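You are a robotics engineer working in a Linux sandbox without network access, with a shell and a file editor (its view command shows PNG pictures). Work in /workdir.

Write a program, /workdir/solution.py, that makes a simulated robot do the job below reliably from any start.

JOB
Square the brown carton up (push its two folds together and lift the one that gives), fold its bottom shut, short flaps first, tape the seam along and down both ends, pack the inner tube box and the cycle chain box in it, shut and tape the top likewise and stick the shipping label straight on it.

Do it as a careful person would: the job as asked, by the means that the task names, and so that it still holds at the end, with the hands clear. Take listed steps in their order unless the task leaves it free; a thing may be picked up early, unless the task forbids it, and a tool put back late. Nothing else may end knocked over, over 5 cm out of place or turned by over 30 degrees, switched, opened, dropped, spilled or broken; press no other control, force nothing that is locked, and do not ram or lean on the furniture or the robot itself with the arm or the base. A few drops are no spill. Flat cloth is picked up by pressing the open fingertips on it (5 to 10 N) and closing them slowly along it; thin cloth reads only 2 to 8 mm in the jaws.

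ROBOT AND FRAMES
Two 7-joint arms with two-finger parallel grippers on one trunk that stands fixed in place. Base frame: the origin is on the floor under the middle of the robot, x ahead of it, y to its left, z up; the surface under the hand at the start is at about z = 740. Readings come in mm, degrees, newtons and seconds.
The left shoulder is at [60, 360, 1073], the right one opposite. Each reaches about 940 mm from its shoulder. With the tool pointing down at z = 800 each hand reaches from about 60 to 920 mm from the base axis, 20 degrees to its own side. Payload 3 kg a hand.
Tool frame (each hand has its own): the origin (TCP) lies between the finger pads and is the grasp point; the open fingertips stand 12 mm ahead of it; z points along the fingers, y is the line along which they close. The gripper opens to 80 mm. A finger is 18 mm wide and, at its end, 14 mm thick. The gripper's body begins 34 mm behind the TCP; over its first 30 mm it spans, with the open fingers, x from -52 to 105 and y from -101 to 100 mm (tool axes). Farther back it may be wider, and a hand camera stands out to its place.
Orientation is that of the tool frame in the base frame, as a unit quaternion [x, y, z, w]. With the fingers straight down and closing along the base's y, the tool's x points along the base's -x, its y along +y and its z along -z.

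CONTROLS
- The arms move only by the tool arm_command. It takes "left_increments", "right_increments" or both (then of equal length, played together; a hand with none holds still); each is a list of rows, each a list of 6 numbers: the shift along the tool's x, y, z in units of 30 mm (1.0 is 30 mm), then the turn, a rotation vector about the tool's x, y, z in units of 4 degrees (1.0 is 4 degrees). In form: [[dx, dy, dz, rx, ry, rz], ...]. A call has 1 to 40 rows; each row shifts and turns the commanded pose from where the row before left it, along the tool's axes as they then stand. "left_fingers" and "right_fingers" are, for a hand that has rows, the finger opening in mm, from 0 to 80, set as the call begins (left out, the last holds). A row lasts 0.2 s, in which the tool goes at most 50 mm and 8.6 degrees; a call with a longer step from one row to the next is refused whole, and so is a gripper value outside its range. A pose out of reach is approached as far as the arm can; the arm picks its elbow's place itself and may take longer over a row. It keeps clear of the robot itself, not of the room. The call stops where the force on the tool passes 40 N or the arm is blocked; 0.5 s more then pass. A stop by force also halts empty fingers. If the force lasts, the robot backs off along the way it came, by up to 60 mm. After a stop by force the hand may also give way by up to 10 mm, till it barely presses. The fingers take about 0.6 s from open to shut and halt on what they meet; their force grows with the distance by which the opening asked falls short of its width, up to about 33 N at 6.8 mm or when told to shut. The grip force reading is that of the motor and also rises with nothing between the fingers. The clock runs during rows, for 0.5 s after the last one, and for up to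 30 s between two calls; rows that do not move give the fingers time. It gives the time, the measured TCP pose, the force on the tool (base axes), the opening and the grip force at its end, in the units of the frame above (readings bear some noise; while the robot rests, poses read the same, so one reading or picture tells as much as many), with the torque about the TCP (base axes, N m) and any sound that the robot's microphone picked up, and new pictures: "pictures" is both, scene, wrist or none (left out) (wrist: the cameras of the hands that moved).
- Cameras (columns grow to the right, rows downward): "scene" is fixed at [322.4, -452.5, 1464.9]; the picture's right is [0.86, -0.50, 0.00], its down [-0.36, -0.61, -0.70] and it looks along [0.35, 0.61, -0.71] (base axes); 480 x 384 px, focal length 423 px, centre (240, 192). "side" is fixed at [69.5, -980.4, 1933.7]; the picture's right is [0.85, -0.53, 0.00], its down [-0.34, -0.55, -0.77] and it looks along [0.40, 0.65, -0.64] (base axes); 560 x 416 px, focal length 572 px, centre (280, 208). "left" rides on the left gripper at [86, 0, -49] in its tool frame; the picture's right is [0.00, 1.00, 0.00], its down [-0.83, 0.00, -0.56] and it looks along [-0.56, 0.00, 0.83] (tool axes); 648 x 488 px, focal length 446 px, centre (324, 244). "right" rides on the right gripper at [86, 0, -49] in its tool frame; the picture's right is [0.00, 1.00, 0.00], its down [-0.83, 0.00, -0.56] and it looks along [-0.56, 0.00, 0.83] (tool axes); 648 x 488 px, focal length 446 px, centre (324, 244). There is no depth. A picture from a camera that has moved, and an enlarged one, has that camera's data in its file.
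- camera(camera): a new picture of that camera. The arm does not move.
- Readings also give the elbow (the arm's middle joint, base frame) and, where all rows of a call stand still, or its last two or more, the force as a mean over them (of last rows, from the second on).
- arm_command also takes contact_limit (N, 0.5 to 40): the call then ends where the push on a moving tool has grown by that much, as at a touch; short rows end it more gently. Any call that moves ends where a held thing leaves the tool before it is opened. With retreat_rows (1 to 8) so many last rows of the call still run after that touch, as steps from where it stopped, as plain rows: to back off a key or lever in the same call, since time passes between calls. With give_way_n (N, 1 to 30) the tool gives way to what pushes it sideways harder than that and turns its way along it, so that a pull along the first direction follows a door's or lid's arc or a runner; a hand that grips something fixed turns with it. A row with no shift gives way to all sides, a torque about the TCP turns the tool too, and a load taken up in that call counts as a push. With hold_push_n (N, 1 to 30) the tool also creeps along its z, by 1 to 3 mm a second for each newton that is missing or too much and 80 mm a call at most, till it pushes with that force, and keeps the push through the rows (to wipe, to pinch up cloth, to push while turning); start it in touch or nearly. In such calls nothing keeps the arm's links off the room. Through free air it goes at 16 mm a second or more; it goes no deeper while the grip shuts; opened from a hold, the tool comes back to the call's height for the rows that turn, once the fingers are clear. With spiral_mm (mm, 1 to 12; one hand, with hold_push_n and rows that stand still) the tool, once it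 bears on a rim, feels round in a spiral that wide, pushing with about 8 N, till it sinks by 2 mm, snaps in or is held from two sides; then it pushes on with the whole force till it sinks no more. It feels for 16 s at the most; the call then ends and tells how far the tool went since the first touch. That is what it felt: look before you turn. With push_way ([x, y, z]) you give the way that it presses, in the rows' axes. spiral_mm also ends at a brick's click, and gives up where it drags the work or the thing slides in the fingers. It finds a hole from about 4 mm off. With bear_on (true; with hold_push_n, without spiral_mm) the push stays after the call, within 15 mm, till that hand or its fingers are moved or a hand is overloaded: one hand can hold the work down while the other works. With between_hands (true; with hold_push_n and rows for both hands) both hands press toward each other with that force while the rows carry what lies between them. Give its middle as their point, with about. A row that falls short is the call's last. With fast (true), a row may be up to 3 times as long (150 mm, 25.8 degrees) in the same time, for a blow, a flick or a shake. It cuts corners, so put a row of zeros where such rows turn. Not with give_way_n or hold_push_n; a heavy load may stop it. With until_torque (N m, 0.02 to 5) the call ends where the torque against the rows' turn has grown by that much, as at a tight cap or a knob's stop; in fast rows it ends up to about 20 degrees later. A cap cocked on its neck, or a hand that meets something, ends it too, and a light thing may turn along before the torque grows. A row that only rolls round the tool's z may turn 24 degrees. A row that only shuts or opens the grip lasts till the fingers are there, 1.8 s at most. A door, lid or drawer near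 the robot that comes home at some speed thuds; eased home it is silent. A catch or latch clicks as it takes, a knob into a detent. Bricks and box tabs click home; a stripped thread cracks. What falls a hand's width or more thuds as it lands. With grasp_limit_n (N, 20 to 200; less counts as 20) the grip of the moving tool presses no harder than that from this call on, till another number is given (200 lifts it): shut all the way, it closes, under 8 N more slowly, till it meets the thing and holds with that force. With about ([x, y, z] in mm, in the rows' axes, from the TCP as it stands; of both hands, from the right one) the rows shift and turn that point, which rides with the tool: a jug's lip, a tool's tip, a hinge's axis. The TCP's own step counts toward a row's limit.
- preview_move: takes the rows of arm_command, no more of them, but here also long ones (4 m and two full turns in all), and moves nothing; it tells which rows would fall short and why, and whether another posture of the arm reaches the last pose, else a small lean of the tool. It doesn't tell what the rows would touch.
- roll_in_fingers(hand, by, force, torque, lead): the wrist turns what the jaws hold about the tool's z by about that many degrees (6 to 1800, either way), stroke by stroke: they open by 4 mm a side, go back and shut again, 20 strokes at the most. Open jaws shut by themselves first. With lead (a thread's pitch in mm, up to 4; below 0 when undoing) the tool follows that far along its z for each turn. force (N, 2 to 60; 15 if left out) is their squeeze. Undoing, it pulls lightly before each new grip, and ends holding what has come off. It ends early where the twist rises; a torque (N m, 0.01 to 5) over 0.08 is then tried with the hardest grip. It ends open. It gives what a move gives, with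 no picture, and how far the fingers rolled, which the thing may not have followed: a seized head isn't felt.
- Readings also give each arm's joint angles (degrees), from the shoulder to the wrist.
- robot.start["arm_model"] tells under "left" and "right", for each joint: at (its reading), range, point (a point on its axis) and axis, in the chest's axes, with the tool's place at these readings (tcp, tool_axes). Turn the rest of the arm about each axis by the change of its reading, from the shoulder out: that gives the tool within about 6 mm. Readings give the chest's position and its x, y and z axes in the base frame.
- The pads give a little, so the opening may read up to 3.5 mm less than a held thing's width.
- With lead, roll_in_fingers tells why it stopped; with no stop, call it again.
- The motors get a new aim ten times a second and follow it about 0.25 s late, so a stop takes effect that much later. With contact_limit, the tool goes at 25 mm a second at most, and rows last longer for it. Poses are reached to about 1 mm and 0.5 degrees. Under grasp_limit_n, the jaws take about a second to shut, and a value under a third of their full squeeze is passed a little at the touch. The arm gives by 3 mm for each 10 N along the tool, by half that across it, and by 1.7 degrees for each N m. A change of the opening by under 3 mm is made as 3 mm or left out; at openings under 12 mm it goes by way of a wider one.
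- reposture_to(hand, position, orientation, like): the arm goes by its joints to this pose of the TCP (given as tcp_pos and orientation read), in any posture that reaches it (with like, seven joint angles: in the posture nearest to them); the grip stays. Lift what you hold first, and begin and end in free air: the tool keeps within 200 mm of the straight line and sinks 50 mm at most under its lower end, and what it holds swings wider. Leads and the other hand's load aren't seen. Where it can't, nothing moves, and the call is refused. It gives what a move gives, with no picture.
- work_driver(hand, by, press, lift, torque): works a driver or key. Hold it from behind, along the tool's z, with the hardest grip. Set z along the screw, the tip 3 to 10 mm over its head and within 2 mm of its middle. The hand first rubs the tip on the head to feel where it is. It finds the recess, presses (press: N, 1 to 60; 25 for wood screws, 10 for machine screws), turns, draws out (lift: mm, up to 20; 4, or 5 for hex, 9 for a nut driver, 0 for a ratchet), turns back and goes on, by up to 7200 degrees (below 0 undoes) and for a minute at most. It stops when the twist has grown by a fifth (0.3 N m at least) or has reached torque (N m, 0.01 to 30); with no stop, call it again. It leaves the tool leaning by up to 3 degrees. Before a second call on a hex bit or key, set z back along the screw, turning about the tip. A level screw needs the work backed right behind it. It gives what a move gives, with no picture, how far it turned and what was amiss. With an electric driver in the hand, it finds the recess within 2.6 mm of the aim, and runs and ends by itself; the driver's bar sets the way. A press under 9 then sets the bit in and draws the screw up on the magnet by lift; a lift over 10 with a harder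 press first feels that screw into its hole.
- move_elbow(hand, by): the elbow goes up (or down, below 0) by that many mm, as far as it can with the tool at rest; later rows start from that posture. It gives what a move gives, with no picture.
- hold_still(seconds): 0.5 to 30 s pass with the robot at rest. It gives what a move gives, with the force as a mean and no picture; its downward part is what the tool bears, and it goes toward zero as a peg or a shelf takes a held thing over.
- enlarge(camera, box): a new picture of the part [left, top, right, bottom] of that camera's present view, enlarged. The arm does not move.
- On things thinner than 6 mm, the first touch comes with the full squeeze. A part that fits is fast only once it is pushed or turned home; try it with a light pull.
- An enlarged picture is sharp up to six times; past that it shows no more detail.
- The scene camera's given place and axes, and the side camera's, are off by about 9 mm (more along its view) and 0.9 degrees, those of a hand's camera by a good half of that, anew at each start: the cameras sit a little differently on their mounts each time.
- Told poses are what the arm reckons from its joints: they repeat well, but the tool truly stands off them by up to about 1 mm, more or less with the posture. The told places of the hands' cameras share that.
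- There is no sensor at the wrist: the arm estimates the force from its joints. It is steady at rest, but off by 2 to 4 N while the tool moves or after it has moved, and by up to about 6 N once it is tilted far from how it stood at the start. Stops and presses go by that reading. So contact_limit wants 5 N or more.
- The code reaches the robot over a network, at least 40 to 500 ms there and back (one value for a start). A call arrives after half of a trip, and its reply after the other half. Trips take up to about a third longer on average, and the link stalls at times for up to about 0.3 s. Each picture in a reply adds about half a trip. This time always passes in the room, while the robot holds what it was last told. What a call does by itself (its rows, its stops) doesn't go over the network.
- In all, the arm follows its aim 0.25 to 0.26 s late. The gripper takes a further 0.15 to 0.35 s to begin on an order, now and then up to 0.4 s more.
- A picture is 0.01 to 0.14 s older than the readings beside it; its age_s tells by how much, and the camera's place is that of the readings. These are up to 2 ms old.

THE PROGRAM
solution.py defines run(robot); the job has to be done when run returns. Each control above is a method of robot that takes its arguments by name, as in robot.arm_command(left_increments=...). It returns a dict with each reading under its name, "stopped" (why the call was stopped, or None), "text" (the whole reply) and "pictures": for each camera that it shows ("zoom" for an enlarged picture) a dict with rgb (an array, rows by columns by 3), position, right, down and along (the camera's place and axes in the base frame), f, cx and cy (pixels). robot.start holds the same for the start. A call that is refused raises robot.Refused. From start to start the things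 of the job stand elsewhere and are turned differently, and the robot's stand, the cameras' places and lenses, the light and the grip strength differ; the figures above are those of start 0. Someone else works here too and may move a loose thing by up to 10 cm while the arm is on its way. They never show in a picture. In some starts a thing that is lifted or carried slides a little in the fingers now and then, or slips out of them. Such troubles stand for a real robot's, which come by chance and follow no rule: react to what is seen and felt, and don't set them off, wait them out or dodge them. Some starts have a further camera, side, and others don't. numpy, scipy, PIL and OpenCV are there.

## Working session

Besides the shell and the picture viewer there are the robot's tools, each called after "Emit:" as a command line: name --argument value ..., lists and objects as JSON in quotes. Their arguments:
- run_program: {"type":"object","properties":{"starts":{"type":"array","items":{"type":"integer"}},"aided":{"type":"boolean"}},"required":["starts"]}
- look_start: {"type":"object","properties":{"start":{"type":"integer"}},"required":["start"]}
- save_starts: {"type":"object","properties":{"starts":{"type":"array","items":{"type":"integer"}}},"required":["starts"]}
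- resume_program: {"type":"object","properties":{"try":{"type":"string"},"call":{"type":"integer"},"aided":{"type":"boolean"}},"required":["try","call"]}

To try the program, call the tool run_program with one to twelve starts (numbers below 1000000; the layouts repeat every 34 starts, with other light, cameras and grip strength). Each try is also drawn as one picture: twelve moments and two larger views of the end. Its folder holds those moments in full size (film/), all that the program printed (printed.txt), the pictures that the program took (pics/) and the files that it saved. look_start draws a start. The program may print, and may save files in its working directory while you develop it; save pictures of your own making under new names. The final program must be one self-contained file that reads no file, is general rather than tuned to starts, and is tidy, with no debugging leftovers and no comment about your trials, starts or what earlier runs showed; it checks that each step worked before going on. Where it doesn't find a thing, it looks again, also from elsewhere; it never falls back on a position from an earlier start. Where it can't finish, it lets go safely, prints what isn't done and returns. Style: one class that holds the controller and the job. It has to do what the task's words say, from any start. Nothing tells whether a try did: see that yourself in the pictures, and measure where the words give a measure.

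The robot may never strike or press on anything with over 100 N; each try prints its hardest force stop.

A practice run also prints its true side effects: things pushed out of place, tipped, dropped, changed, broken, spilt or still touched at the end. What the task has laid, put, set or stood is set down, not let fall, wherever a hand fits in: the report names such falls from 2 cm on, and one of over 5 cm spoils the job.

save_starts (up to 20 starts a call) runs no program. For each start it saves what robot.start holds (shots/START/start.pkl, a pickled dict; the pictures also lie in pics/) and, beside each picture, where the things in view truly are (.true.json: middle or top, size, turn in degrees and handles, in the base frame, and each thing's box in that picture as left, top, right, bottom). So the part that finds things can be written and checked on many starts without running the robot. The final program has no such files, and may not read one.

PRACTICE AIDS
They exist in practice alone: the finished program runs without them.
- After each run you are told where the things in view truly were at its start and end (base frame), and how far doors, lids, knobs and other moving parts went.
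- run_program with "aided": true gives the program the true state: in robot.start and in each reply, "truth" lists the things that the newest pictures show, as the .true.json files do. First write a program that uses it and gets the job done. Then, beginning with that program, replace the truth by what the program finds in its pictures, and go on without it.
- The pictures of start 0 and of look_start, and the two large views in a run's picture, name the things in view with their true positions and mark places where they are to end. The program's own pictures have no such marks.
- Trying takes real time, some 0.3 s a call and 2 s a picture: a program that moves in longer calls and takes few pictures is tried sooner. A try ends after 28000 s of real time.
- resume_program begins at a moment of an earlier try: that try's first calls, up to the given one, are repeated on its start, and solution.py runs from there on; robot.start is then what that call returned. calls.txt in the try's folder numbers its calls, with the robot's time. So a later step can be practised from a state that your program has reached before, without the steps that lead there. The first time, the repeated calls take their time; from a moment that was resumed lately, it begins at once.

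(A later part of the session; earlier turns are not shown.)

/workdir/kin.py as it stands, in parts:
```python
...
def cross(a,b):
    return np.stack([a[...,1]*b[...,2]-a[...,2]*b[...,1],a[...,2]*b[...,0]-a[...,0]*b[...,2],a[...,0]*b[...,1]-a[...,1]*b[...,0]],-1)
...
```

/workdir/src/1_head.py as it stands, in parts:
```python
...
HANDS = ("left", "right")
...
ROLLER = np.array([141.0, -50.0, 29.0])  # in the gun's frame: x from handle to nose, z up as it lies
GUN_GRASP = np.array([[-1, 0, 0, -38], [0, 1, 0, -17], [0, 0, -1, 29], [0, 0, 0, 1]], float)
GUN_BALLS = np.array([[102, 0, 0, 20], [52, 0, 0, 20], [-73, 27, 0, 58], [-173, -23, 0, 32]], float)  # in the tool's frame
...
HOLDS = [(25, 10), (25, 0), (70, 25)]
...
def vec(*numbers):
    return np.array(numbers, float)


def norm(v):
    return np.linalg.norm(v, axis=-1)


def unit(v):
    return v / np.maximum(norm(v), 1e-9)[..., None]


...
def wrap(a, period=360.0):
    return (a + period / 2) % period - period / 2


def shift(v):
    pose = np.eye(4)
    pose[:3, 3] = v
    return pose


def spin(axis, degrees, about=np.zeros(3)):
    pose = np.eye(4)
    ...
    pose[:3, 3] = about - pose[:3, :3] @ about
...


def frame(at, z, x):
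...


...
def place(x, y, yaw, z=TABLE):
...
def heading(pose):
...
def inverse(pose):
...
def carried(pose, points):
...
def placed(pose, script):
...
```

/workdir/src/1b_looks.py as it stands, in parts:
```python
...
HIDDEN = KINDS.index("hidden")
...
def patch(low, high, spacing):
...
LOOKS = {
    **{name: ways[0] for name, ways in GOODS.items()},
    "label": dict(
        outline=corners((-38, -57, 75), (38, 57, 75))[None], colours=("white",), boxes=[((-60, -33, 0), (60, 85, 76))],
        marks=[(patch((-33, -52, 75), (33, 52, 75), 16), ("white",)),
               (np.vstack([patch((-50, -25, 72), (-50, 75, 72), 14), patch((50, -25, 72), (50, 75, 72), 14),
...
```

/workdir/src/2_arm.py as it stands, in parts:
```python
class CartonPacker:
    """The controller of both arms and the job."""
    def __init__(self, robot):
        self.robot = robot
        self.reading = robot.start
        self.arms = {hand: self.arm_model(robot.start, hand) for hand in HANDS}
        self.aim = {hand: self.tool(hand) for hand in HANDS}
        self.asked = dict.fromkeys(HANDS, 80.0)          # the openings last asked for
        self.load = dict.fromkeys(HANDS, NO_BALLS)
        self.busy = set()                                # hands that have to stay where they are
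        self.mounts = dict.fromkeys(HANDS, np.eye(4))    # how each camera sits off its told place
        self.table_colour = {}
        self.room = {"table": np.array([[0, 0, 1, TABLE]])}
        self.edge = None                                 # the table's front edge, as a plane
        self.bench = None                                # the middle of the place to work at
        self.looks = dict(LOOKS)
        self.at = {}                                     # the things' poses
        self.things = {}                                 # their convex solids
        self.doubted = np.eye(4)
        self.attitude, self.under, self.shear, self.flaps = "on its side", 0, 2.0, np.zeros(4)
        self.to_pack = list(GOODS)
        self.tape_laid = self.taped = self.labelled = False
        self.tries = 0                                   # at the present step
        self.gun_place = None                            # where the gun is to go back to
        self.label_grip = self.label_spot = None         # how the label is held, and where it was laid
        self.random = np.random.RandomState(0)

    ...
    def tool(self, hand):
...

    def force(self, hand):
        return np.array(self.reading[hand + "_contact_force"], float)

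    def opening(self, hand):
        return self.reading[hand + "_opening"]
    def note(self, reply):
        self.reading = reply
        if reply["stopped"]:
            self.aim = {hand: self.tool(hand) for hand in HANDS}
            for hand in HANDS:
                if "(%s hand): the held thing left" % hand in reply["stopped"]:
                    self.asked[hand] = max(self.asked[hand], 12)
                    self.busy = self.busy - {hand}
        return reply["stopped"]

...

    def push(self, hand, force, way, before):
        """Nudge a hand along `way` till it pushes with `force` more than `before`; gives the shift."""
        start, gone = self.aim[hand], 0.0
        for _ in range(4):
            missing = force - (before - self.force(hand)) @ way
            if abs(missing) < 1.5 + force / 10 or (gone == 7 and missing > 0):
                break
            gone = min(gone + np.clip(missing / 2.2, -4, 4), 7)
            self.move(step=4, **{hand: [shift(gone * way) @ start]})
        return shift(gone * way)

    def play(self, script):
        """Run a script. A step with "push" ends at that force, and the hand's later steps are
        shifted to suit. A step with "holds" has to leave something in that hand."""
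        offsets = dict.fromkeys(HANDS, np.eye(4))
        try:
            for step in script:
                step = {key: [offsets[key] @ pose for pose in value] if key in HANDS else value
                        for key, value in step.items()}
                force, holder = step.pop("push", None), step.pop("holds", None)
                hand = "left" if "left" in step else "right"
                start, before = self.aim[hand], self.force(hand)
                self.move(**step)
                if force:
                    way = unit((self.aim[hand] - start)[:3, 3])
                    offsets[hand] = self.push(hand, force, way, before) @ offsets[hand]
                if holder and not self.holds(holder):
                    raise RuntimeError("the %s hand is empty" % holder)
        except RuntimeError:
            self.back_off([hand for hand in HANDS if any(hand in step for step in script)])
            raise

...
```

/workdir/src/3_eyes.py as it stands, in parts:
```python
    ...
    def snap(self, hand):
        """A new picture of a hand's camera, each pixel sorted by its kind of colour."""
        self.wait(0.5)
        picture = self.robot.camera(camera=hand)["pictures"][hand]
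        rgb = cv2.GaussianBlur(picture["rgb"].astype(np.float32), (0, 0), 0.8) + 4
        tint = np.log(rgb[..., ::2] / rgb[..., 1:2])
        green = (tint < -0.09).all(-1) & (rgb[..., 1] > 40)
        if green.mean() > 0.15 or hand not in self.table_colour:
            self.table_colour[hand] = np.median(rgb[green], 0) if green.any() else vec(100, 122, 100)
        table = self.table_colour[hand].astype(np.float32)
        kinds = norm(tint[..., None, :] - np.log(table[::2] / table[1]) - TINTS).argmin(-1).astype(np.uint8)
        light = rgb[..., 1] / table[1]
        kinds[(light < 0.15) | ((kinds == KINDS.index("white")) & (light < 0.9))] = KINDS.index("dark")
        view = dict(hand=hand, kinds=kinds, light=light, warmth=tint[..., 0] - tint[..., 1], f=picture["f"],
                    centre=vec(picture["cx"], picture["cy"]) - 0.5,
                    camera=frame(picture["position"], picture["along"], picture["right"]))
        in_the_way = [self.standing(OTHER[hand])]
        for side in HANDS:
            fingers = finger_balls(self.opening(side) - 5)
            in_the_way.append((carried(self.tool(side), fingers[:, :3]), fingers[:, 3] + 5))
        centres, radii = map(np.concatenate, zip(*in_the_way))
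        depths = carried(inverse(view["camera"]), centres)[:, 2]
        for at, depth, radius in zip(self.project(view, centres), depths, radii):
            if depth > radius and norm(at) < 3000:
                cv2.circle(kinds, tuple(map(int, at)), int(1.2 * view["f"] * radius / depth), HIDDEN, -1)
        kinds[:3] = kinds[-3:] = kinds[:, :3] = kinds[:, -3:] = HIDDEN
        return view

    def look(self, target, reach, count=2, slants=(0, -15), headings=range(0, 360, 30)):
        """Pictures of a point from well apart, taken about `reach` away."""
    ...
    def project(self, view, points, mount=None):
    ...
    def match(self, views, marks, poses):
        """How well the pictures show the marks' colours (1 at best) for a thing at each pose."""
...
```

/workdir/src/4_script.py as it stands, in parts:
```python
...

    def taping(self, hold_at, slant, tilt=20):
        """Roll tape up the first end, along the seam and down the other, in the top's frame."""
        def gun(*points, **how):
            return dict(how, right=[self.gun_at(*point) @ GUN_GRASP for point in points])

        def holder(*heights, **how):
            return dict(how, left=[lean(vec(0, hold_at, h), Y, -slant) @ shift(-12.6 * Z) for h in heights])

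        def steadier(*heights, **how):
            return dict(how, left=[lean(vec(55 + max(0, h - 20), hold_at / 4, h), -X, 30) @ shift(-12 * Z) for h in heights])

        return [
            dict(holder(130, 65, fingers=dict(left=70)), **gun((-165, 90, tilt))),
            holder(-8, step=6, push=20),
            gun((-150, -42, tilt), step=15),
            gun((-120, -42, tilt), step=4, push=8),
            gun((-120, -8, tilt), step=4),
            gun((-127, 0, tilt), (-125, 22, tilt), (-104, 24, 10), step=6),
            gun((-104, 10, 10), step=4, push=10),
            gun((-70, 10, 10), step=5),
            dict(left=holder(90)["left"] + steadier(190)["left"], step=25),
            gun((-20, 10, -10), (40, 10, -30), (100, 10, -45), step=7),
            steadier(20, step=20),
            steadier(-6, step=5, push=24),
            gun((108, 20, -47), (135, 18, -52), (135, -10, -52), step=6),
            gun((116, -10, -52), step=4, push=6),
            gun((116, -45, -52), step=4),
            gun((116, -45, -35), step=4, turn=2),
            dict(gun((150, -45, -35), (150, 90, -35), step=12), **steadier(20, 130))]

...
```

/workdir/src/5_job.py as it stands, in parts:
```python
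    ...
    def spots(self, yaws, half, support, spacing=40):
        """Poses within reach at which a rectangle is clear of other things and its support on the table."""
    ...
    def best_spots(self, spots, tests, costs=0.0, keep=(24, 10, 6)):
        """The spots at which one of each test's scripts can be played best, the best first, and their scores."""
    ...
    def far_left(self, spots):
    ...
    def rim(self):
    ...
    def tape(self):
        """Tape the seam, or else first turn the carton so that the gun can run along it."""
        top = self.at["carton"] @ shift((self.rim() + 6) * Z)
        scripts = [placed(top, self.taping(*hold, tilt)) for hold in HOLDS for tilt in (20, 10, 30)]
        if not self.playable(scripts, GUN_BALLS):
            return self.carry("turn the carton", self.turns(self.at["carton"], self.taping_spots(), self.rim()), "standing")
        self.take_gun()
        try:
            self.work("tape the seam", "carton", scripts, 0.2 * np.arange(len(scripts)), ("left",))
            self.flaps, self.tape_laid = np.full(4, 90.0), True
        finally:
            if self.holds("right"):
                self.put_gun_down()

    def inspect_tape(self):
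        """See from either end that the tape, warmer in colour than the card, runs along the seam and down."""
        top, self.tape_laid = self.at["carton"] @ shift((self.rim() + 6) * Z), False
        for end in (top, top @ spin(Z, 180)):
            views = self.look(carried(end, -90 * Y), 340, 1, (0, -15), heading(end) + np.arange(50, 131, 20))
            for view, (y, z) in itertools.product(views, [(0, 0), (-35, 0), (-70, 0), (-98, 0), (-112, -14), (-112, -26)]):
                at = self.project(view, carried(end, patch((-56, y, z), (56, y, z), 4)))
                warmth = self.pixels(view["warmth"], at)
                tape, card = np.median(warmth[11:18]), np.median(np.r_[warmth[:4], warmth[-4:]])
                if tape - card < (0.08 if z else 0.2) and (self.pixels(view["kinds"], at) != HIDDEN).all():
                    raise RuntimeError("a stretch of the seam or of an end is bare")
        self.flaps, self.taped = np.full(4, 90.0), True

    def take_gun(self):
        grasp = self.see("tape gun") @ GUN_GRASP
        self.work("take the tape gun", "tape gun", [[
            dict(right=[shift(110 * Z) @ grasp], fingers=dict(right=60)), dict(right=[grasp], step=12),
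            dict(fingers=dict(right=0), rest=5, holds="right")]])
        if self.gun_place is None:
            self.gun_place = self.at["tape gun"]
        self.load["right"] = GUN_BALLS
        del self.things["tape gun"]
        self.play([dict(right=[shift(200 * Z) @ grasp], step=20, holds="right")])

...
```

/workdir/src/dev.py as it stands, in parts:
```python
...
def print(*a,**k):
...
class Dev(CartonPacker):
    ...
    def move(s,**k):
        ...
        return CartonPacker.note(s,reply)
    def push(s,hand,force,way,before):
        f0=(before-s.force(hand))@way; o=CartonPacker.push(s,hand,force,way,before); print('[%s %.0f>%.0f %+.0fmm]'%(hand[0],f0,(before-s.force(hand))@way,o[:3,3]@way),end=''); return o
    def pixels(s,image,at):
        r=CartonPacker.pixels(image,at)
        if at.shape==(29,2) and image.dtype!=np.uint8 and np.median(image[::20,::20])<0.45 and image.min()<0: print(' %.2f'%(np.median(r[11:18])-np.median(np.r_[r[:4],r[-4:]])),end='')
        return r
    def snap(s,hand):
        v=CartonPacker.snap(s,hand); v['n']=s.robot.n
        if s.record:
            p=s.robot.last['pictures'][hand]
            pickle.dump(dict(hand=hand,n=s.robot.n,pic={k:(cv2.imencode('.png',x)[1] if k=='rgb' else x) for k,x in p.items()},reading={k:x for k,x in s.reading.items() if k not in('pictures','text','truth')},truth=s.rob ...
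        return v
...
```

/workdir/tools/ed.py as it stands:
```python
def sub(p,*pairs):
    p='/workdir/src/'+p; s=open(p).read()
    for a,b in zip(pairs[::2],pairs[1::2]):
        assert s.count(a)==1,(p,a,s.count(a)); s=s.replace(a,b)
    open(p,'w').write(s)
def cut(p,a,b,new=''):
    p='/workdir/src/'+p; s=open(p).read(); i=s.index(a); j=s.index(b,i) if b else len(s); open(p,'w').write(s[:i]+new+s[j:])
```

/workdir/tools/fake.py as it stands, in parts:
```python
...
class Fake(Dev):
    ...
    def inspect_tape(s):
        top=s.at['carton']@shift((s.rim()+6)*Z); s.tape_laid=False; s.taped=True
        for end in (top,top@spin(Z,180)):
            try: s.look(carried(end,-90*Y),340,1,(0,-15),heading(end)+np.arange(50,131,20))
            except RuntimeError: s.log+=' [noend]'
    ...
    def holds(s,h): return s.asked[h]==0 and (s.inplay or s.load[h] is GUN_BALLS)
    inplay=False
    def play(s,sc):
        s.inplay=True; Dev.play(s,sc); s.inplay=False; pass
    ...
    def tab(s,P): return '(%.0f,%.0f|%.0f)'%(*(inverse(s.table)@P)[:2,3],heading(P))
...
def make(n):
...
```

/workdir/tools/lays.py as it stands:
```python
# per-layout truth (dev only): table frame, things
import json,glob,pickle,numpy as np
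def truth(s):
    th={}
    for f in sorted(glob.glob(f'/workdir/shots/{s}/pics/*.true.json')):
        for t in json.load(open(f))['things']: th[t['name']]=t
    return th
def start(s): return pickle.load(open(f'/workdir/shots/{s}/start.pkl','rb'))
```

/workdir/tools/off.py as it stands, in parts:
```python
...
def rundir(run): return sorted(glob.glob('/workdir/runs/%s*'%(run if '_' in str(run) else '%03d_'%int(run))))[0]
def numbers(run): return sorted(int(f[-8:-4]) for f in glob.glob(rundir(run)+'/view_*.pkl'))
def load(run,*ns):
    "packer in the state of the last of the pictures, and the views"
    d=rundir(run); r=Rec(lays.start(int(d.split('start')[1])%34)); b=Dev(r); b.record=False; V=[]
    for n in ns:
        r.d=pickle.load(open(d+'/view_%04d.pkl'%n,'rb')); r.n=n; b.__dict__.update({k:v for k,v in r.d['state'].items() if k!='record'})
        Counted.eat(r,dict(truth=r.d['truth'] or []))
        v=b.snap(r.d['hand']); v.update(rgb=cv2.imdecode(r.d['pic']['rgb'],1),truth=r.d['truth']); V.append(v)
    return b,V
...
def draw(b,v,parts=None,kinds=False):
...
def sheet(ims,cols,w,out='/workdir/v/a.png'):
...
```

```bash
cd /workdir && cat > /tmp/a.py <<'E'
import glob,pickle
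for d in sorted(glob.glob('/workdir/runs/06[5-9]*')):
    f=[pickle.load(open(v,'rb'))['reading'] for v in sorted(glob.glob(d+'/view_*.pkl'))]
    g=[r['right_finger_force'] for r in f if 20<r['right_opening']<26 and r['right_finger_force']>10]
    if g: print(d[-11:],g[:3])
E
python3 /tmp/a.py; ls runs/072_start14/pics runs/072_start14/film | tr '\n' ' '; python3 - <<'E'
import cv2,glob,numpy as np
d='/workdir/runs/072_start14/'
fs=sorted(glob.glob(d+'pics/*.png'))[-2:]+sorted(glob.glob(d+'film/*'))[-2:]
print(fs)
ims=[cv2.resize(cv2.imread(f),(640,480)) for f in fs]
cv2.imwrite('/workdir/v/a.png',np.vstack([np.hstack(ims[:2]),np.hstack(ims[2:])]))
E
```

```text
/066_start9 [34.2, 33.8]
/067_start0 [33.0, 33.1]
067_start29 [23.6]
/067_start9 [33.6, 33.5, 33.9]
069_start14 [23.6, 23.3, 22.8]
/069_start5 [37.9, 37.8, 38.0]
runs/072_start14/film: 00_383s.png 01_406s.png 02_406s.png 03_429s.png 04_452s.png 05_452s.png 06_480s.png 07_480s.png 08_506s.png 09_531s.png 10_531s.png 11_531s.png  runs/072_start14/pics: 196_right.json 196_right.png 201_right.json 201_right.png 203_left.json 203_left.png 211_right.json 211_right.png 274_left.json 274_left.png 275_scene.json 275_scene.png ['/workdir/runs/072_start14/pics/274_left.png', '/workdir/runs/072_start14/pics/275_scene.png', '/workdir/runs/072_start14/film/10_531s.png', '/workdir/runs/072_start14/film/11_531s.png']
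```

View /workdir/v/a.png

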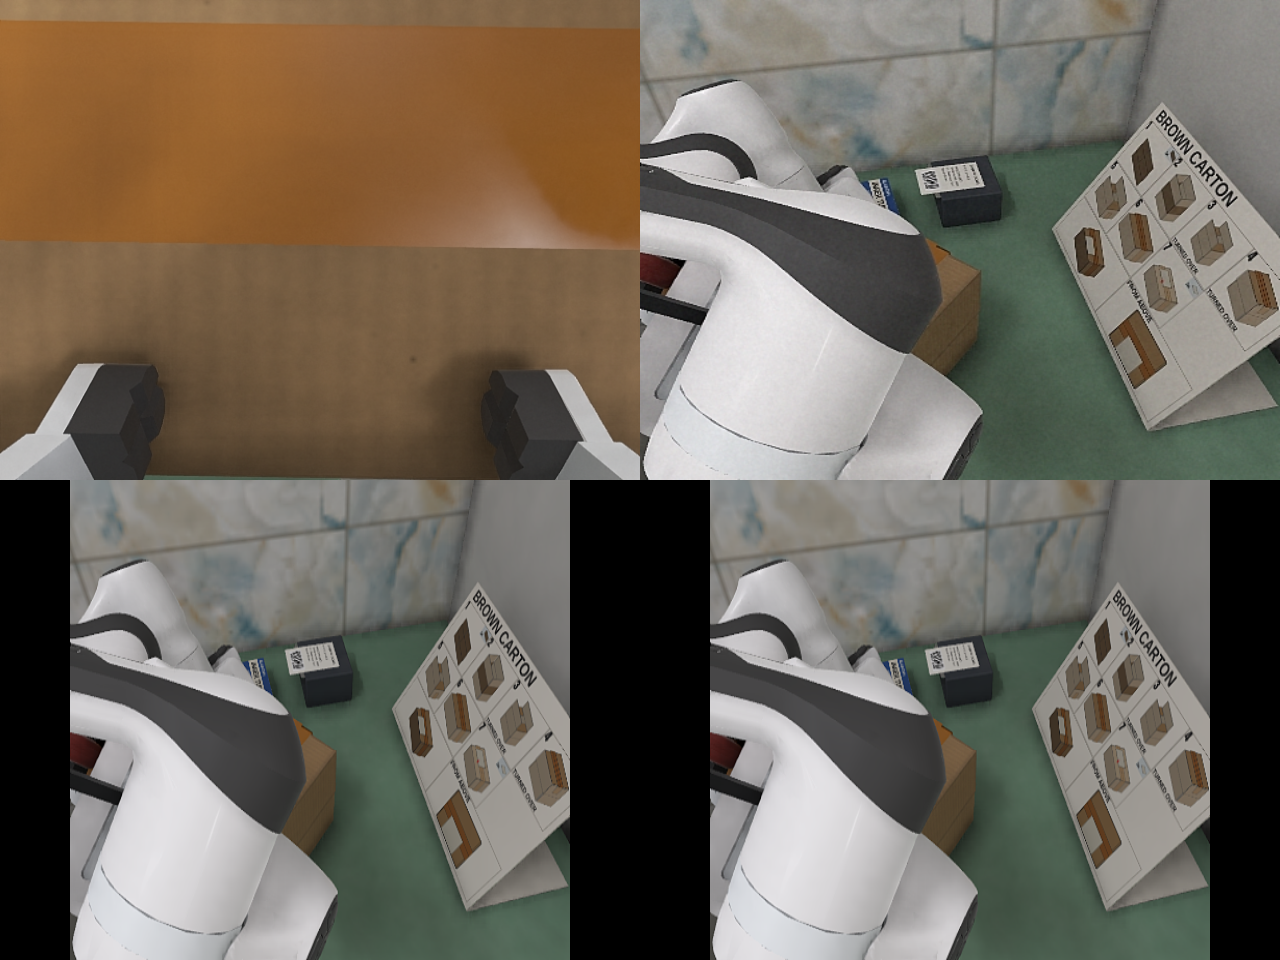

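```bash
cd /workdir && python3 - <<'E'
import sys; sys.path.insert(0,'tools')
from ed import *
sub('4_script.py','def taping(self, hold_at, slant, tilt=20):','def taping(self, hold_at, slant, tilt, last):',
'''            gun((-120, -42, tilt), step=4, push=8),
            gun((-120, -8, tilt), step=4),
            gun((-127, 0, tilt), (-125, 22, tilt), (-104, 24, 10), step=6),
            gun((-104, 10, 10), step=4, push=10),
            gun((-70, 10, 10), step=5),''','''            gun((-119, -42, tilt), step=4, push=7),
            gun((-119, -8, tilt), step=4),
            gun((-129, 0, tilt), (-127, 22, tilt), (-104, 24, 10), step=6),
            gun((-104, 8, 10), step=4, push=11),
            gun((-70, 8, 10), step=5),''',
'gun((-20, 10, -10), (40, 10, -30), (100, 10, -45), step=7)','gun((-20, 9, -10), (40, 9, -30), (100, 9, -45), step=7)',
'''            gun((108, 20, -47), (135, 18, -52), (135, -10, -52), step=6),
            gun((116, -10, -52), step=4, push=6),
            gun((116, -45, -52), step=4),
            gun((116, -45, -35), step=4, turn=2),''','''            gun((108, 22, -47), (135, 22, last), (135, -8, last), step=6, turn=4),
            gun((118, -8, last), step=4, push=7),
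            gun((118, -43, last), step=4),
            gun((116, -43, -50), step=4, turn=4),
            gun((116, -43, -35), step=4, turn=2),''')
E
cat > /tmp/tp.py <<'E'
import sys; sys.argv=['x']
exec(open('/workdir/tools/fake.py').read().split("if __name__")[0])
def go(n):
    b=make(n); out='%2d'%n
    for under in (0,90):
        b.under=under; raised=shift((b.rim()+6)*Z); spots=b.spots((55,70,85,100,115),(90,125),(85,120)); b.load['right']=GUN_BALLS; out+=' |'
        for t in ((20,-52),(40,-52),(20,-78),(30,-72),(40,-78)):
            sp,sc=b.best_spots(spots,[lambda spot:[[st for st in placed(spot@raised,b.taping(*HOLDS[0],*t)) if 'left' not in st]],lambda spot:[placed(spot@raised,b.taping(*h,*t)) for h in HOLDS]],b.far_left(spots),keep=(40,10))
            out+=' %3.0f'%sc.max()
        out+=' '+b.tab(sp[0])
    return out
from multiprocessing import Pool
for r in Pool(2).imap(go,[0,1,3,5,9,12,14,17,24,27,29,32]): print(r)
E
timeout 570 python3 /tmp/tp.py
```

```text
 0 |  16   9  13   9   1 (185,-545|70) |  11   5  10  10   5 (156,-545|70)
 1 |  16   9  13   9   1 (185,-545|70) |  11   9  10  10   5 (156,-545|70)
 3 |  16   3  13   9 -99 (141,-555|85) |  11   3  10  10   1 (185,-515|70)
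 5 |  15  10  13  11   7 (141,-515|85) |  11   7  10  10   7 (141,-475|85)
 9 |  15  10  13  11   7 (155,-515|85) |  11   7  10  10   7 (141,-475|85)
12 |   7 -18   3  -7 -18 (169,-568|85) |   8 -73   5  -1 -99 (135,-399|115)
14 |   8 -17   3  -2 -11 (169,-568|85) |   7 -69   5  -1 -99 (135,-399|115)
17 |  15  12  13  11   4 (165,-465|85) |  11   7  10   7   4 (141,-465|85)
24 |   7 -17   3  -6 -17 (169,-470|85) |   4 -99   1  -4 -99 (135,-413|115)
27 |   8 -17   3  -1 -18 (169,-470|85) |   7 -99   5  -1 -99 (135,-413|115)
29 |   8 -18   3  -3 -18 (168,-569|85) |   8 -70   5  -1 -99 (135,-399|115)
32 |  14   4   7   8   4 (156,-545|70) |  11   5  10   9   5 (156,-545|70)
```

```bash
cd /workdir && sed -i 's/for t in ((20,-52),(40,-52),(20,-78),(30,-72),(40,-78)):/for t in ((22,-74),(26,-74)):/; s/\[0,1,3,5,9,12,14,17,24,27,29,32\]/[14,24]/' /tmp/tp.py && sed -i "s/            out+=' %3.0f'%sc.max()/            out+=' %3.0f'%sc.max(); print(n,under,t,b.tab(sp[0]),sc[0]); b.why(placed(sp[0]@raised,b.taping(*HOLDS[2],*t)))/; s/Pool(2)/Pool(1)/" /tmp/tp.py && timeout 570 python3 /tmp/tp.py
```

```text
14 0 (22, -74) (159,-371|70) 3.4452147928528687
    left: left 16@24 | arm 13 q4 16@25/52 own 29@24 miss 0
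    right: | arm 5 q4 6@40/52 own 150@7 miss 0
    pair 29 (np.int64(37), np.int64(11), np.int64(31))
14 0 (26, -74) (169,-512|85) 3.874441875258033
    left: | arm 17 q7 18@48/52 own 200@0 miss 0
    right: | arm 4 q4 5@41/52 own 21@51 miss 1
    pair -101 (np.int64(9), np.int64(13), np.int64(4))
14 90 (22, -74) (159,-371|70) 3.803694805526479
    left: left 16@24 | arm 18 q4 20@47/52 own 40@24 miss 0
    right: table 23@7 label 9@7 | arm 8 q4 10@4/52 own 113@7 miss 0
    pair 29 (np.int64(37), np.int64(11), np.int64(31))
14 90 (26, -74) (161,-484|85) 4.106722797162149
    left: | arm 19 q7 21@36/52 own 184@37 miss 0
    right: table 22@7 leaflet 11@7 | arm 4 q4 4@4/52 own 55@42 miss 0
    pair 15 (np.int64(2), np.int64(13), np.int64(4))
14 |   3   4 (169,-512|85) |   5   4 (161,-484|85)
24 0 (22, -74) (169,-413|85) 3.0967874610817843
    left: | arm 17 q7 18@48/52 own 121@24 miss 0
    right: | arm 5 q4 6@40/52 own 28@51 miss 0
    pair -103 (np.int64(8), np.int64(13), np.int64(4))
24 0 (26, -74) (161,-441|85) 2.6041709986070884
    left: | arm 16 q7 17@48/52 own 147@24 miss 0
    right: | arm 4 q4 5@42/52 own 11@51 miss 0
    pair -92 (np.int64(8), np.int64(13), np.int64(4))
24 90 (22, -74) (161,-441|85) -0.5858715225740736
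    left: | arm 19 q7 20@48/52 own 156@24 miss 0
    right: table 23@7 leaflet 23@7 label 0@7 | arm 7 q4 9@40/52 own 17@41 miss 0
    pair -100 (np.int64(0), np.int64(14), np.int64(4))
24 90 (26, -74) (161,-441|85) -2.4392156371708915
    left: | arm 19 q7 20@48/52 own 156@24 miss 0
    right: table 22@7 leaflet 13@7 label -4@7 | arm 7 q4 8@41/52 own 17@42 miss 0
    pair -92 (np.int64(1), np.int64(14), np.int64(4))
24 |   3   3 (161,-441|85) |  -1  -2 (161,-441|85)
```

```bash
cd /workdir && cat > /tmp/tp2.py <<'E'
import sys; sys.argv=['x']
exec(open('/workdir/tools/off.py').read().split("if __name__")[0])
def prof(b,v):
    top=b.at['carton']@shift((b.rim()+6)*Z)
    if carried(inverse(top),v['camera'][:3,3])[1]>0: top=top@spin(Z,180)
    out=[]; cam=carried(inverse(top),v['camera'][:3,3])
    for y,z in [(0,0),(-35,0),(-70,0),(-98,0),(-112,-14),(-112,-26),(-112,-38)]:
        at=b.project(v,carried(top,patch((-56,y,z),(56,y,z),4))); o=[]
        for im in (v['warmth'],np.log(v['light'])):
            w=CartonPacker.pixels(im,at); o.append(np.median(w[11:18])-np.median(np.r_[w[:4],w[-4:]]))
        out.append('%5.2f/%5.2f'%tuple(o))
    return '%s %3.0f '%('A' if abs(wrap(heading(top)-80))<90 else 'B',np.degrees(np.arcsin(-unit(cam-vec(0,-112,-20))[1])))+' '.join(out)
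for run,lo in (('069_start14',380),('069_start5',232)):
    for n in numbers(run):
        d=pickle.load(open(rundir(run)+'/view_%04d.pkl'%n,'rb')); s=d['state']
        if n>lo and min(s['flaps'])>80 and not len(s['load']['right']):
            b,V=load(run,n)
            if norm(V[0]['camera'][:3,3]-b.at['carton'][:3,3])<680 and (b.pixels(V[0]['kinds'],b.project(V[0],carried(b.at['carton'],vec(0,0,160))))!=HIDDEN):
                p=prof(b,V[0])
                if float(p.split()[1])>15: print(run[-7:],n,p)
E
python3 /tmp/tp2.py
```

```text
start14 388 B  30  0.62/-0.14  0.63/-0.13  0.63/-0.11  0.61/-0.06  0.00/ 0.05  0.00/ 0.03  0.00/ 0.02
start14 390 B  29  0.60/-0.14  0.60/-0.14  0.59/-0.09  0.58/-0.06  0.00/ 0.05 -0.01/ 0.07  0.01/ 0.04
start14 396 A  19  0.07/ 0.10 -0.03/ 0.15 -0.10/ 0.19 -0.08/ 0.19  0.36/-0.07  0.37/-0.04  0.36/-0.06
start14 403 B  30  0.56/-0.14  0.57/-0.14  0.57/-0.10  0.57/-0.08 -0.01/ 0.07 -0.00/ 0.04  0.00/ 0.03
start14 465 B  30  0.61/-0.14  0.61/-0.14  0.61/-0.10  0.61/-0.07  0.00/ 0.05  0.00/ 0.03  0.00/ 0.02
start14 467 B  29  0.60/-0.13  0.60/-0.15  0.59/-0.09  0.58/-0.04 -0.01/ 0.06  0.00/ 0.04 -0.00/ 0.03
start14 473 A  24  0.05/ 0.12 -0.01/ 0.13 -0.18/ 0.29 -0.28/ 0.43  0.50/-0.08  0.50/-0.10  0.48/-0.10
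start14 545 B  30  0.62/-0.14  0.62/-0.13  0.62/-0.11  0.62/-0.05  0.00/ 0.06 -0.00/ 0.03 -0.00/ 0.02
start14 547 B  29  0.61/-0.15  0.60/-0.11  0.59/-0.12  0.59/-0.04  0.00/ 0.06  0.00/ 0.03  0.01/ 0.02
start14 553 A  19  0.05/ 0.10 -0.03/ 0.14 -0.12/ 0.21 -0.09/ 0.19  0.36/-0.06  0.38/-0.06  0.36/-0.05
start14 560 B  30  0.58/-0.14  0.58/-0.15  0.59/-0.09  0.57/-0.04 -0.01/ 0.06  0.00/ 0.02 -0.00/ 0.03
start14 562 B  28  0.55/-0.13  0.57/-0.14  0.56/-0.07  0.56/-0.03 -0.01/ 0.07 -0.00/ 0.04  0.01/ 0.02
_start5 251 A  19 -0.03/ 0.18 -0.11/ 0.24 -0.23/ 0.34 -0.22/ 0.38  0.35/ 0.02  0.33/-0.00  0.33/-0.01
_start5 263 A  27  0.40/ 0.07  0.15/ 0.10  0.14/ 0.06  0.07/-0.03  0.01/-0.22  0.01/ 0.02  0.26/ 0.05
_start5 320 A  19 -0.03/ 0.16 -0.13/ 0.23 -0.22/ 0.33 -0.21/ 0.34  0.33/ 0.06  0.34/ 0.01  0.33/-0.01
_start5 381 B  24  0.61/-0.14  0.60/-0.13  0.56/-0.17  0.58/-0.15  0.54/-0.14  0.52/-0.16  0.55/-0.15
_start5 388 A  19 -0.03/ 0.15 -0.10/ 0.21 -0.21/ 0.31 -0.18/ 0.31  0.35/ 0.02  0.35/ 0.00  0.33/-0.01
_start5 445 B  38  0.54/-0.14  0.55/-0.13  0.57/-0.17  0.60/-0.17  0.71/-0.17  0.72/-0.18  0.71/-0.17
_start5 452 A  19 -0.02/ 0.14 -0.10/ 0.23 -0.16/ 0.27  0.02/ 0.16  0.34/ 0.02  0.31/-0.01  0.31/ 0.02
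_start5 513 B  20  0.55/-0.11  0.58/-0.16  0.60/-0.16  0.64/-0.17  0.51/-0.06  0.44/-0.09  0.41/-0.08
_start5 519 A  19 -0.03/ 0.17 -0.10/ 0.21 -0.22/ 0.32 -0.19/ 0.34  0.37/ 0.03  0.33/ 0.00  0.34/ 0.01
```

```bash
cd /workdir && python3 - <<'E'
import sys; sys.path.insert(0,'tools')
from ed import *
cut('2_arm.py','    def push(self','    def play(','''    def push(self, hand, force, way, before):
        """Nudge a hand along `way` till it pushes with `force` more than in the reading `before`, or
        till its jaws give; returns the shift. A push across the gun is told best by its leverage."""
        lever = np.cross(self.tool(hand)[:3, :3] @ carried(inverse(GUN_GRASP), ROLLER), way) / 1000
        gauge, scale, stiffness = "_contact_force", way, 2.2
        if self.load[hand] is GUN_BALLS and abs(way[2]) < 0.5:
            gauge, scale, stiffness = "_ft_torque", lever / (lever @ lever), 1.0
        start, gone = self.aim[hand], 0.0
        for _ in range(6):
            missing = force - np.subtract(before[hand + gauge], self.reading[hand + gauge]) @ scale
            pried = self.holds(hand) and self.opening(hand) > before[hand + "_opening"] + 0.25
            if abs(missing) < 1.3 + force / 10 or (missing > 0 and (pried or gone >= 14)):
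                break
            gone += np.clip(missing / stiffness, -4, 4)
            self.move(step=4, **{hand: [shift(gone * way) @ start]})
        return shift(gone * way)

''')
sub('2_arm.py','start, before = self.aim[hand], self.force(hand)','start, before = self.aim[hand], self.reading',
'''    def force(self, hand):
        return np.array(self.reading[hand + "_contact_force"], float)

''','','''        self.reading = reply
''','''        self.reading = reply
        self.strength = max(self.strength, *(reply[hand + "_finger_force"] - 1 for hand in HANDS))
''','''        self.load = dict''','''        self.strength = 20.0                             # the grip force, as far as it has shown
        self.load = dict''')
sub('4_script.py','def taping(self, hold_at, slant, tilt, last):','def taping(self, hold_at, slant, tilt=22):',
'''        """Roll tape up the first end, along the seam and down the other, in the top's frame."""
''','''        """Roll tape up the first end, along the seam and down the other, in the top's frame. The
        weaker the grip, the more the gun leans at that end, so that the wall does not pry it loose."""
        last = np.interp(self.strength, [23, 33], [-74, -58])

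''')
sub('5_job.py','''        scripts = [placed(top, self.taping(*hold, tilt)) for hold in HOLDS for tilt in (20, 10, 30)]
''','''        scripts = [placed(top, self.taping(*hold, tilt)) for tilt in (22, 30, 14) for hold in HOLDS]
''','0.2 * np.arange(len(scripts)), ("left",))','np.add.outer([0, 1, 6], [0, 0.5, 1]).ravel(), ("left",))')
cut('5_job.py','    def inspect_tape','    def take_gun','''    def inspect_tape(self):
        """See from either end that tape runs along the seam and down: it is redder than card, or glares."""
        top, self.tape_laid = self.at["carton"] @ shift((self.rim() + 6) * Z), False
        if min(self.flaps[:2]) < 70:
            raise RuntimeError("the flaps stand open")
        for end in (top, top @ spin(Z, 180)):
            view, = self.look(carried(end, -90 * Y), 340, 1, (-5, -18), heading(end) + np.arange(55, 126, 14))
            for y, z in ((0, 0), (-35, 0), (-70, 0), (-98, 0), (-112, -14), (-112, -28)):
                at = self.project(view, carried(end, patch((-56, y, z), (56, y, z), 4)))
                redder, glare = (np.median(across[11:18]) - np.median(np.r_[across[:4], across[-4:]]) for across in (
                    self.pixels(view["redness"], at), np.log(self.pixels(view["light"], at))))
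                if redder + 2 * max(0, glare - 0.05) < 0.08 and (self.pixels(view["kinds"], at) != HIDDEN).all():
                    raise RuntimeError("a stretch of the seam or of an end is bare")
        self.flaps, self.taped = np.full(4, 90.0), True

''')
sub('3_eyes.py','warmth=tint','redness=tint')
cut('dev.py','    def push(s,hand','    def pixels(s','''    def force(s,h): return np.array(s.reading[h+'_contact_force'])
    def push(s,hand,force,way,before):
        def f():
            lever=np.cross(s.tool(hand)[:3,:3]@carried(inverse(GUN_GRASP),ROLLER),way)/1000
            if s.load[hand] is GUN_BALLS and abs(way[2])<.5: return np.subtract(before[hand+'_ft_torque'],s.reading[hand+'_ft_torque'])@lever/(lever@lever)
            return (before[hand+'_contact_force']-s.force(hand))@way
        f0=f(); o=CartonPacker.push(s,hand,force,way,before); print('[%s %.1f>%.1f %+.0fmm o%+.1f]'%(hand[0],f0,f(),o[:3,3]@way,s.opening(hand)-before[hand+'_opening']),end=''); return o
''')
cut('dev.py','    def pixels(s','    def snap(s','''    def pixels(s,image,at):
        r=CartonPacker.pixels(image,at)
        if at.shape==(29,2) and image is getattr(Dev,'red',None): print(' %.2f'%(np.median(r[11:18])-np.median(np.r_[r[:4],r[-4:]])),end='')
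        return r
''')
sub('dev.py',"v['n']=s.robot.n\n","v['n']=s.robot.n; Dev.red=v['redness']\n")
s=open('tools/fake.py').read().replace("(0,-15),heading(end)+np.arange(50,131,20)","(-5,-18),heading(end)+np.arange(55,126,14)")
open('tools/fake.py','w').write(s)
E
cat > /tmp/a.py <<'E'
import sys; sys.argv=['x']
exec(open('/workdir/tools/off.py').read().split("if __name__")[0])
ims=[]
for run in ('069_start3','069_start24','069_start29'):
    ns=numbers(run)[:10 if '29' in run else 18]; b,V=load(run,*ns); t=b.robot.truth['cycle chain box']; P=place(*t['centre'][:2],t['yaw']); c=0
    print(run,[round(float(b.match(V,[m],P[None])[0]),2) for m in LOOKS['cycle chain box']['marks']],b.table_colour)
    for v in V[::-1]:
        u=b.project(v,np.array(t['centre'],float))
        if 60<u[0]<590 and 50<u[1]<440 and c<3 and b.pixels(v['kinds'],u)!=HIDDEN:
            c+=1; x,y=map(int,u)
            for k in (0,1): ims.append(cv2.resize(draw(b,v,None,k)[y-50:y+50,x-60:x+60],None,fx=2,fy=2,interpolation=0))
    ims+=[ims[0]*0]*(-len(ims)%6)
sheet(ims,6,220)
E
python3 /tmp/a.py
```

```text
069_start3 [0.11, 0.38] {'right': array([104.2, 130.2, 110.2], dtype=float32)}
069_start24 [-0.04, 0.27] {'right': array([105.2, 125.4, 103. ], dtype=float32)}
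069_start29 [-0.24, 0.35] {'right': array([105.2, 125.8, 100.9], dtype=float32), 'left': array([115.9, 146.4, 119.8], dtype=float32)}
```

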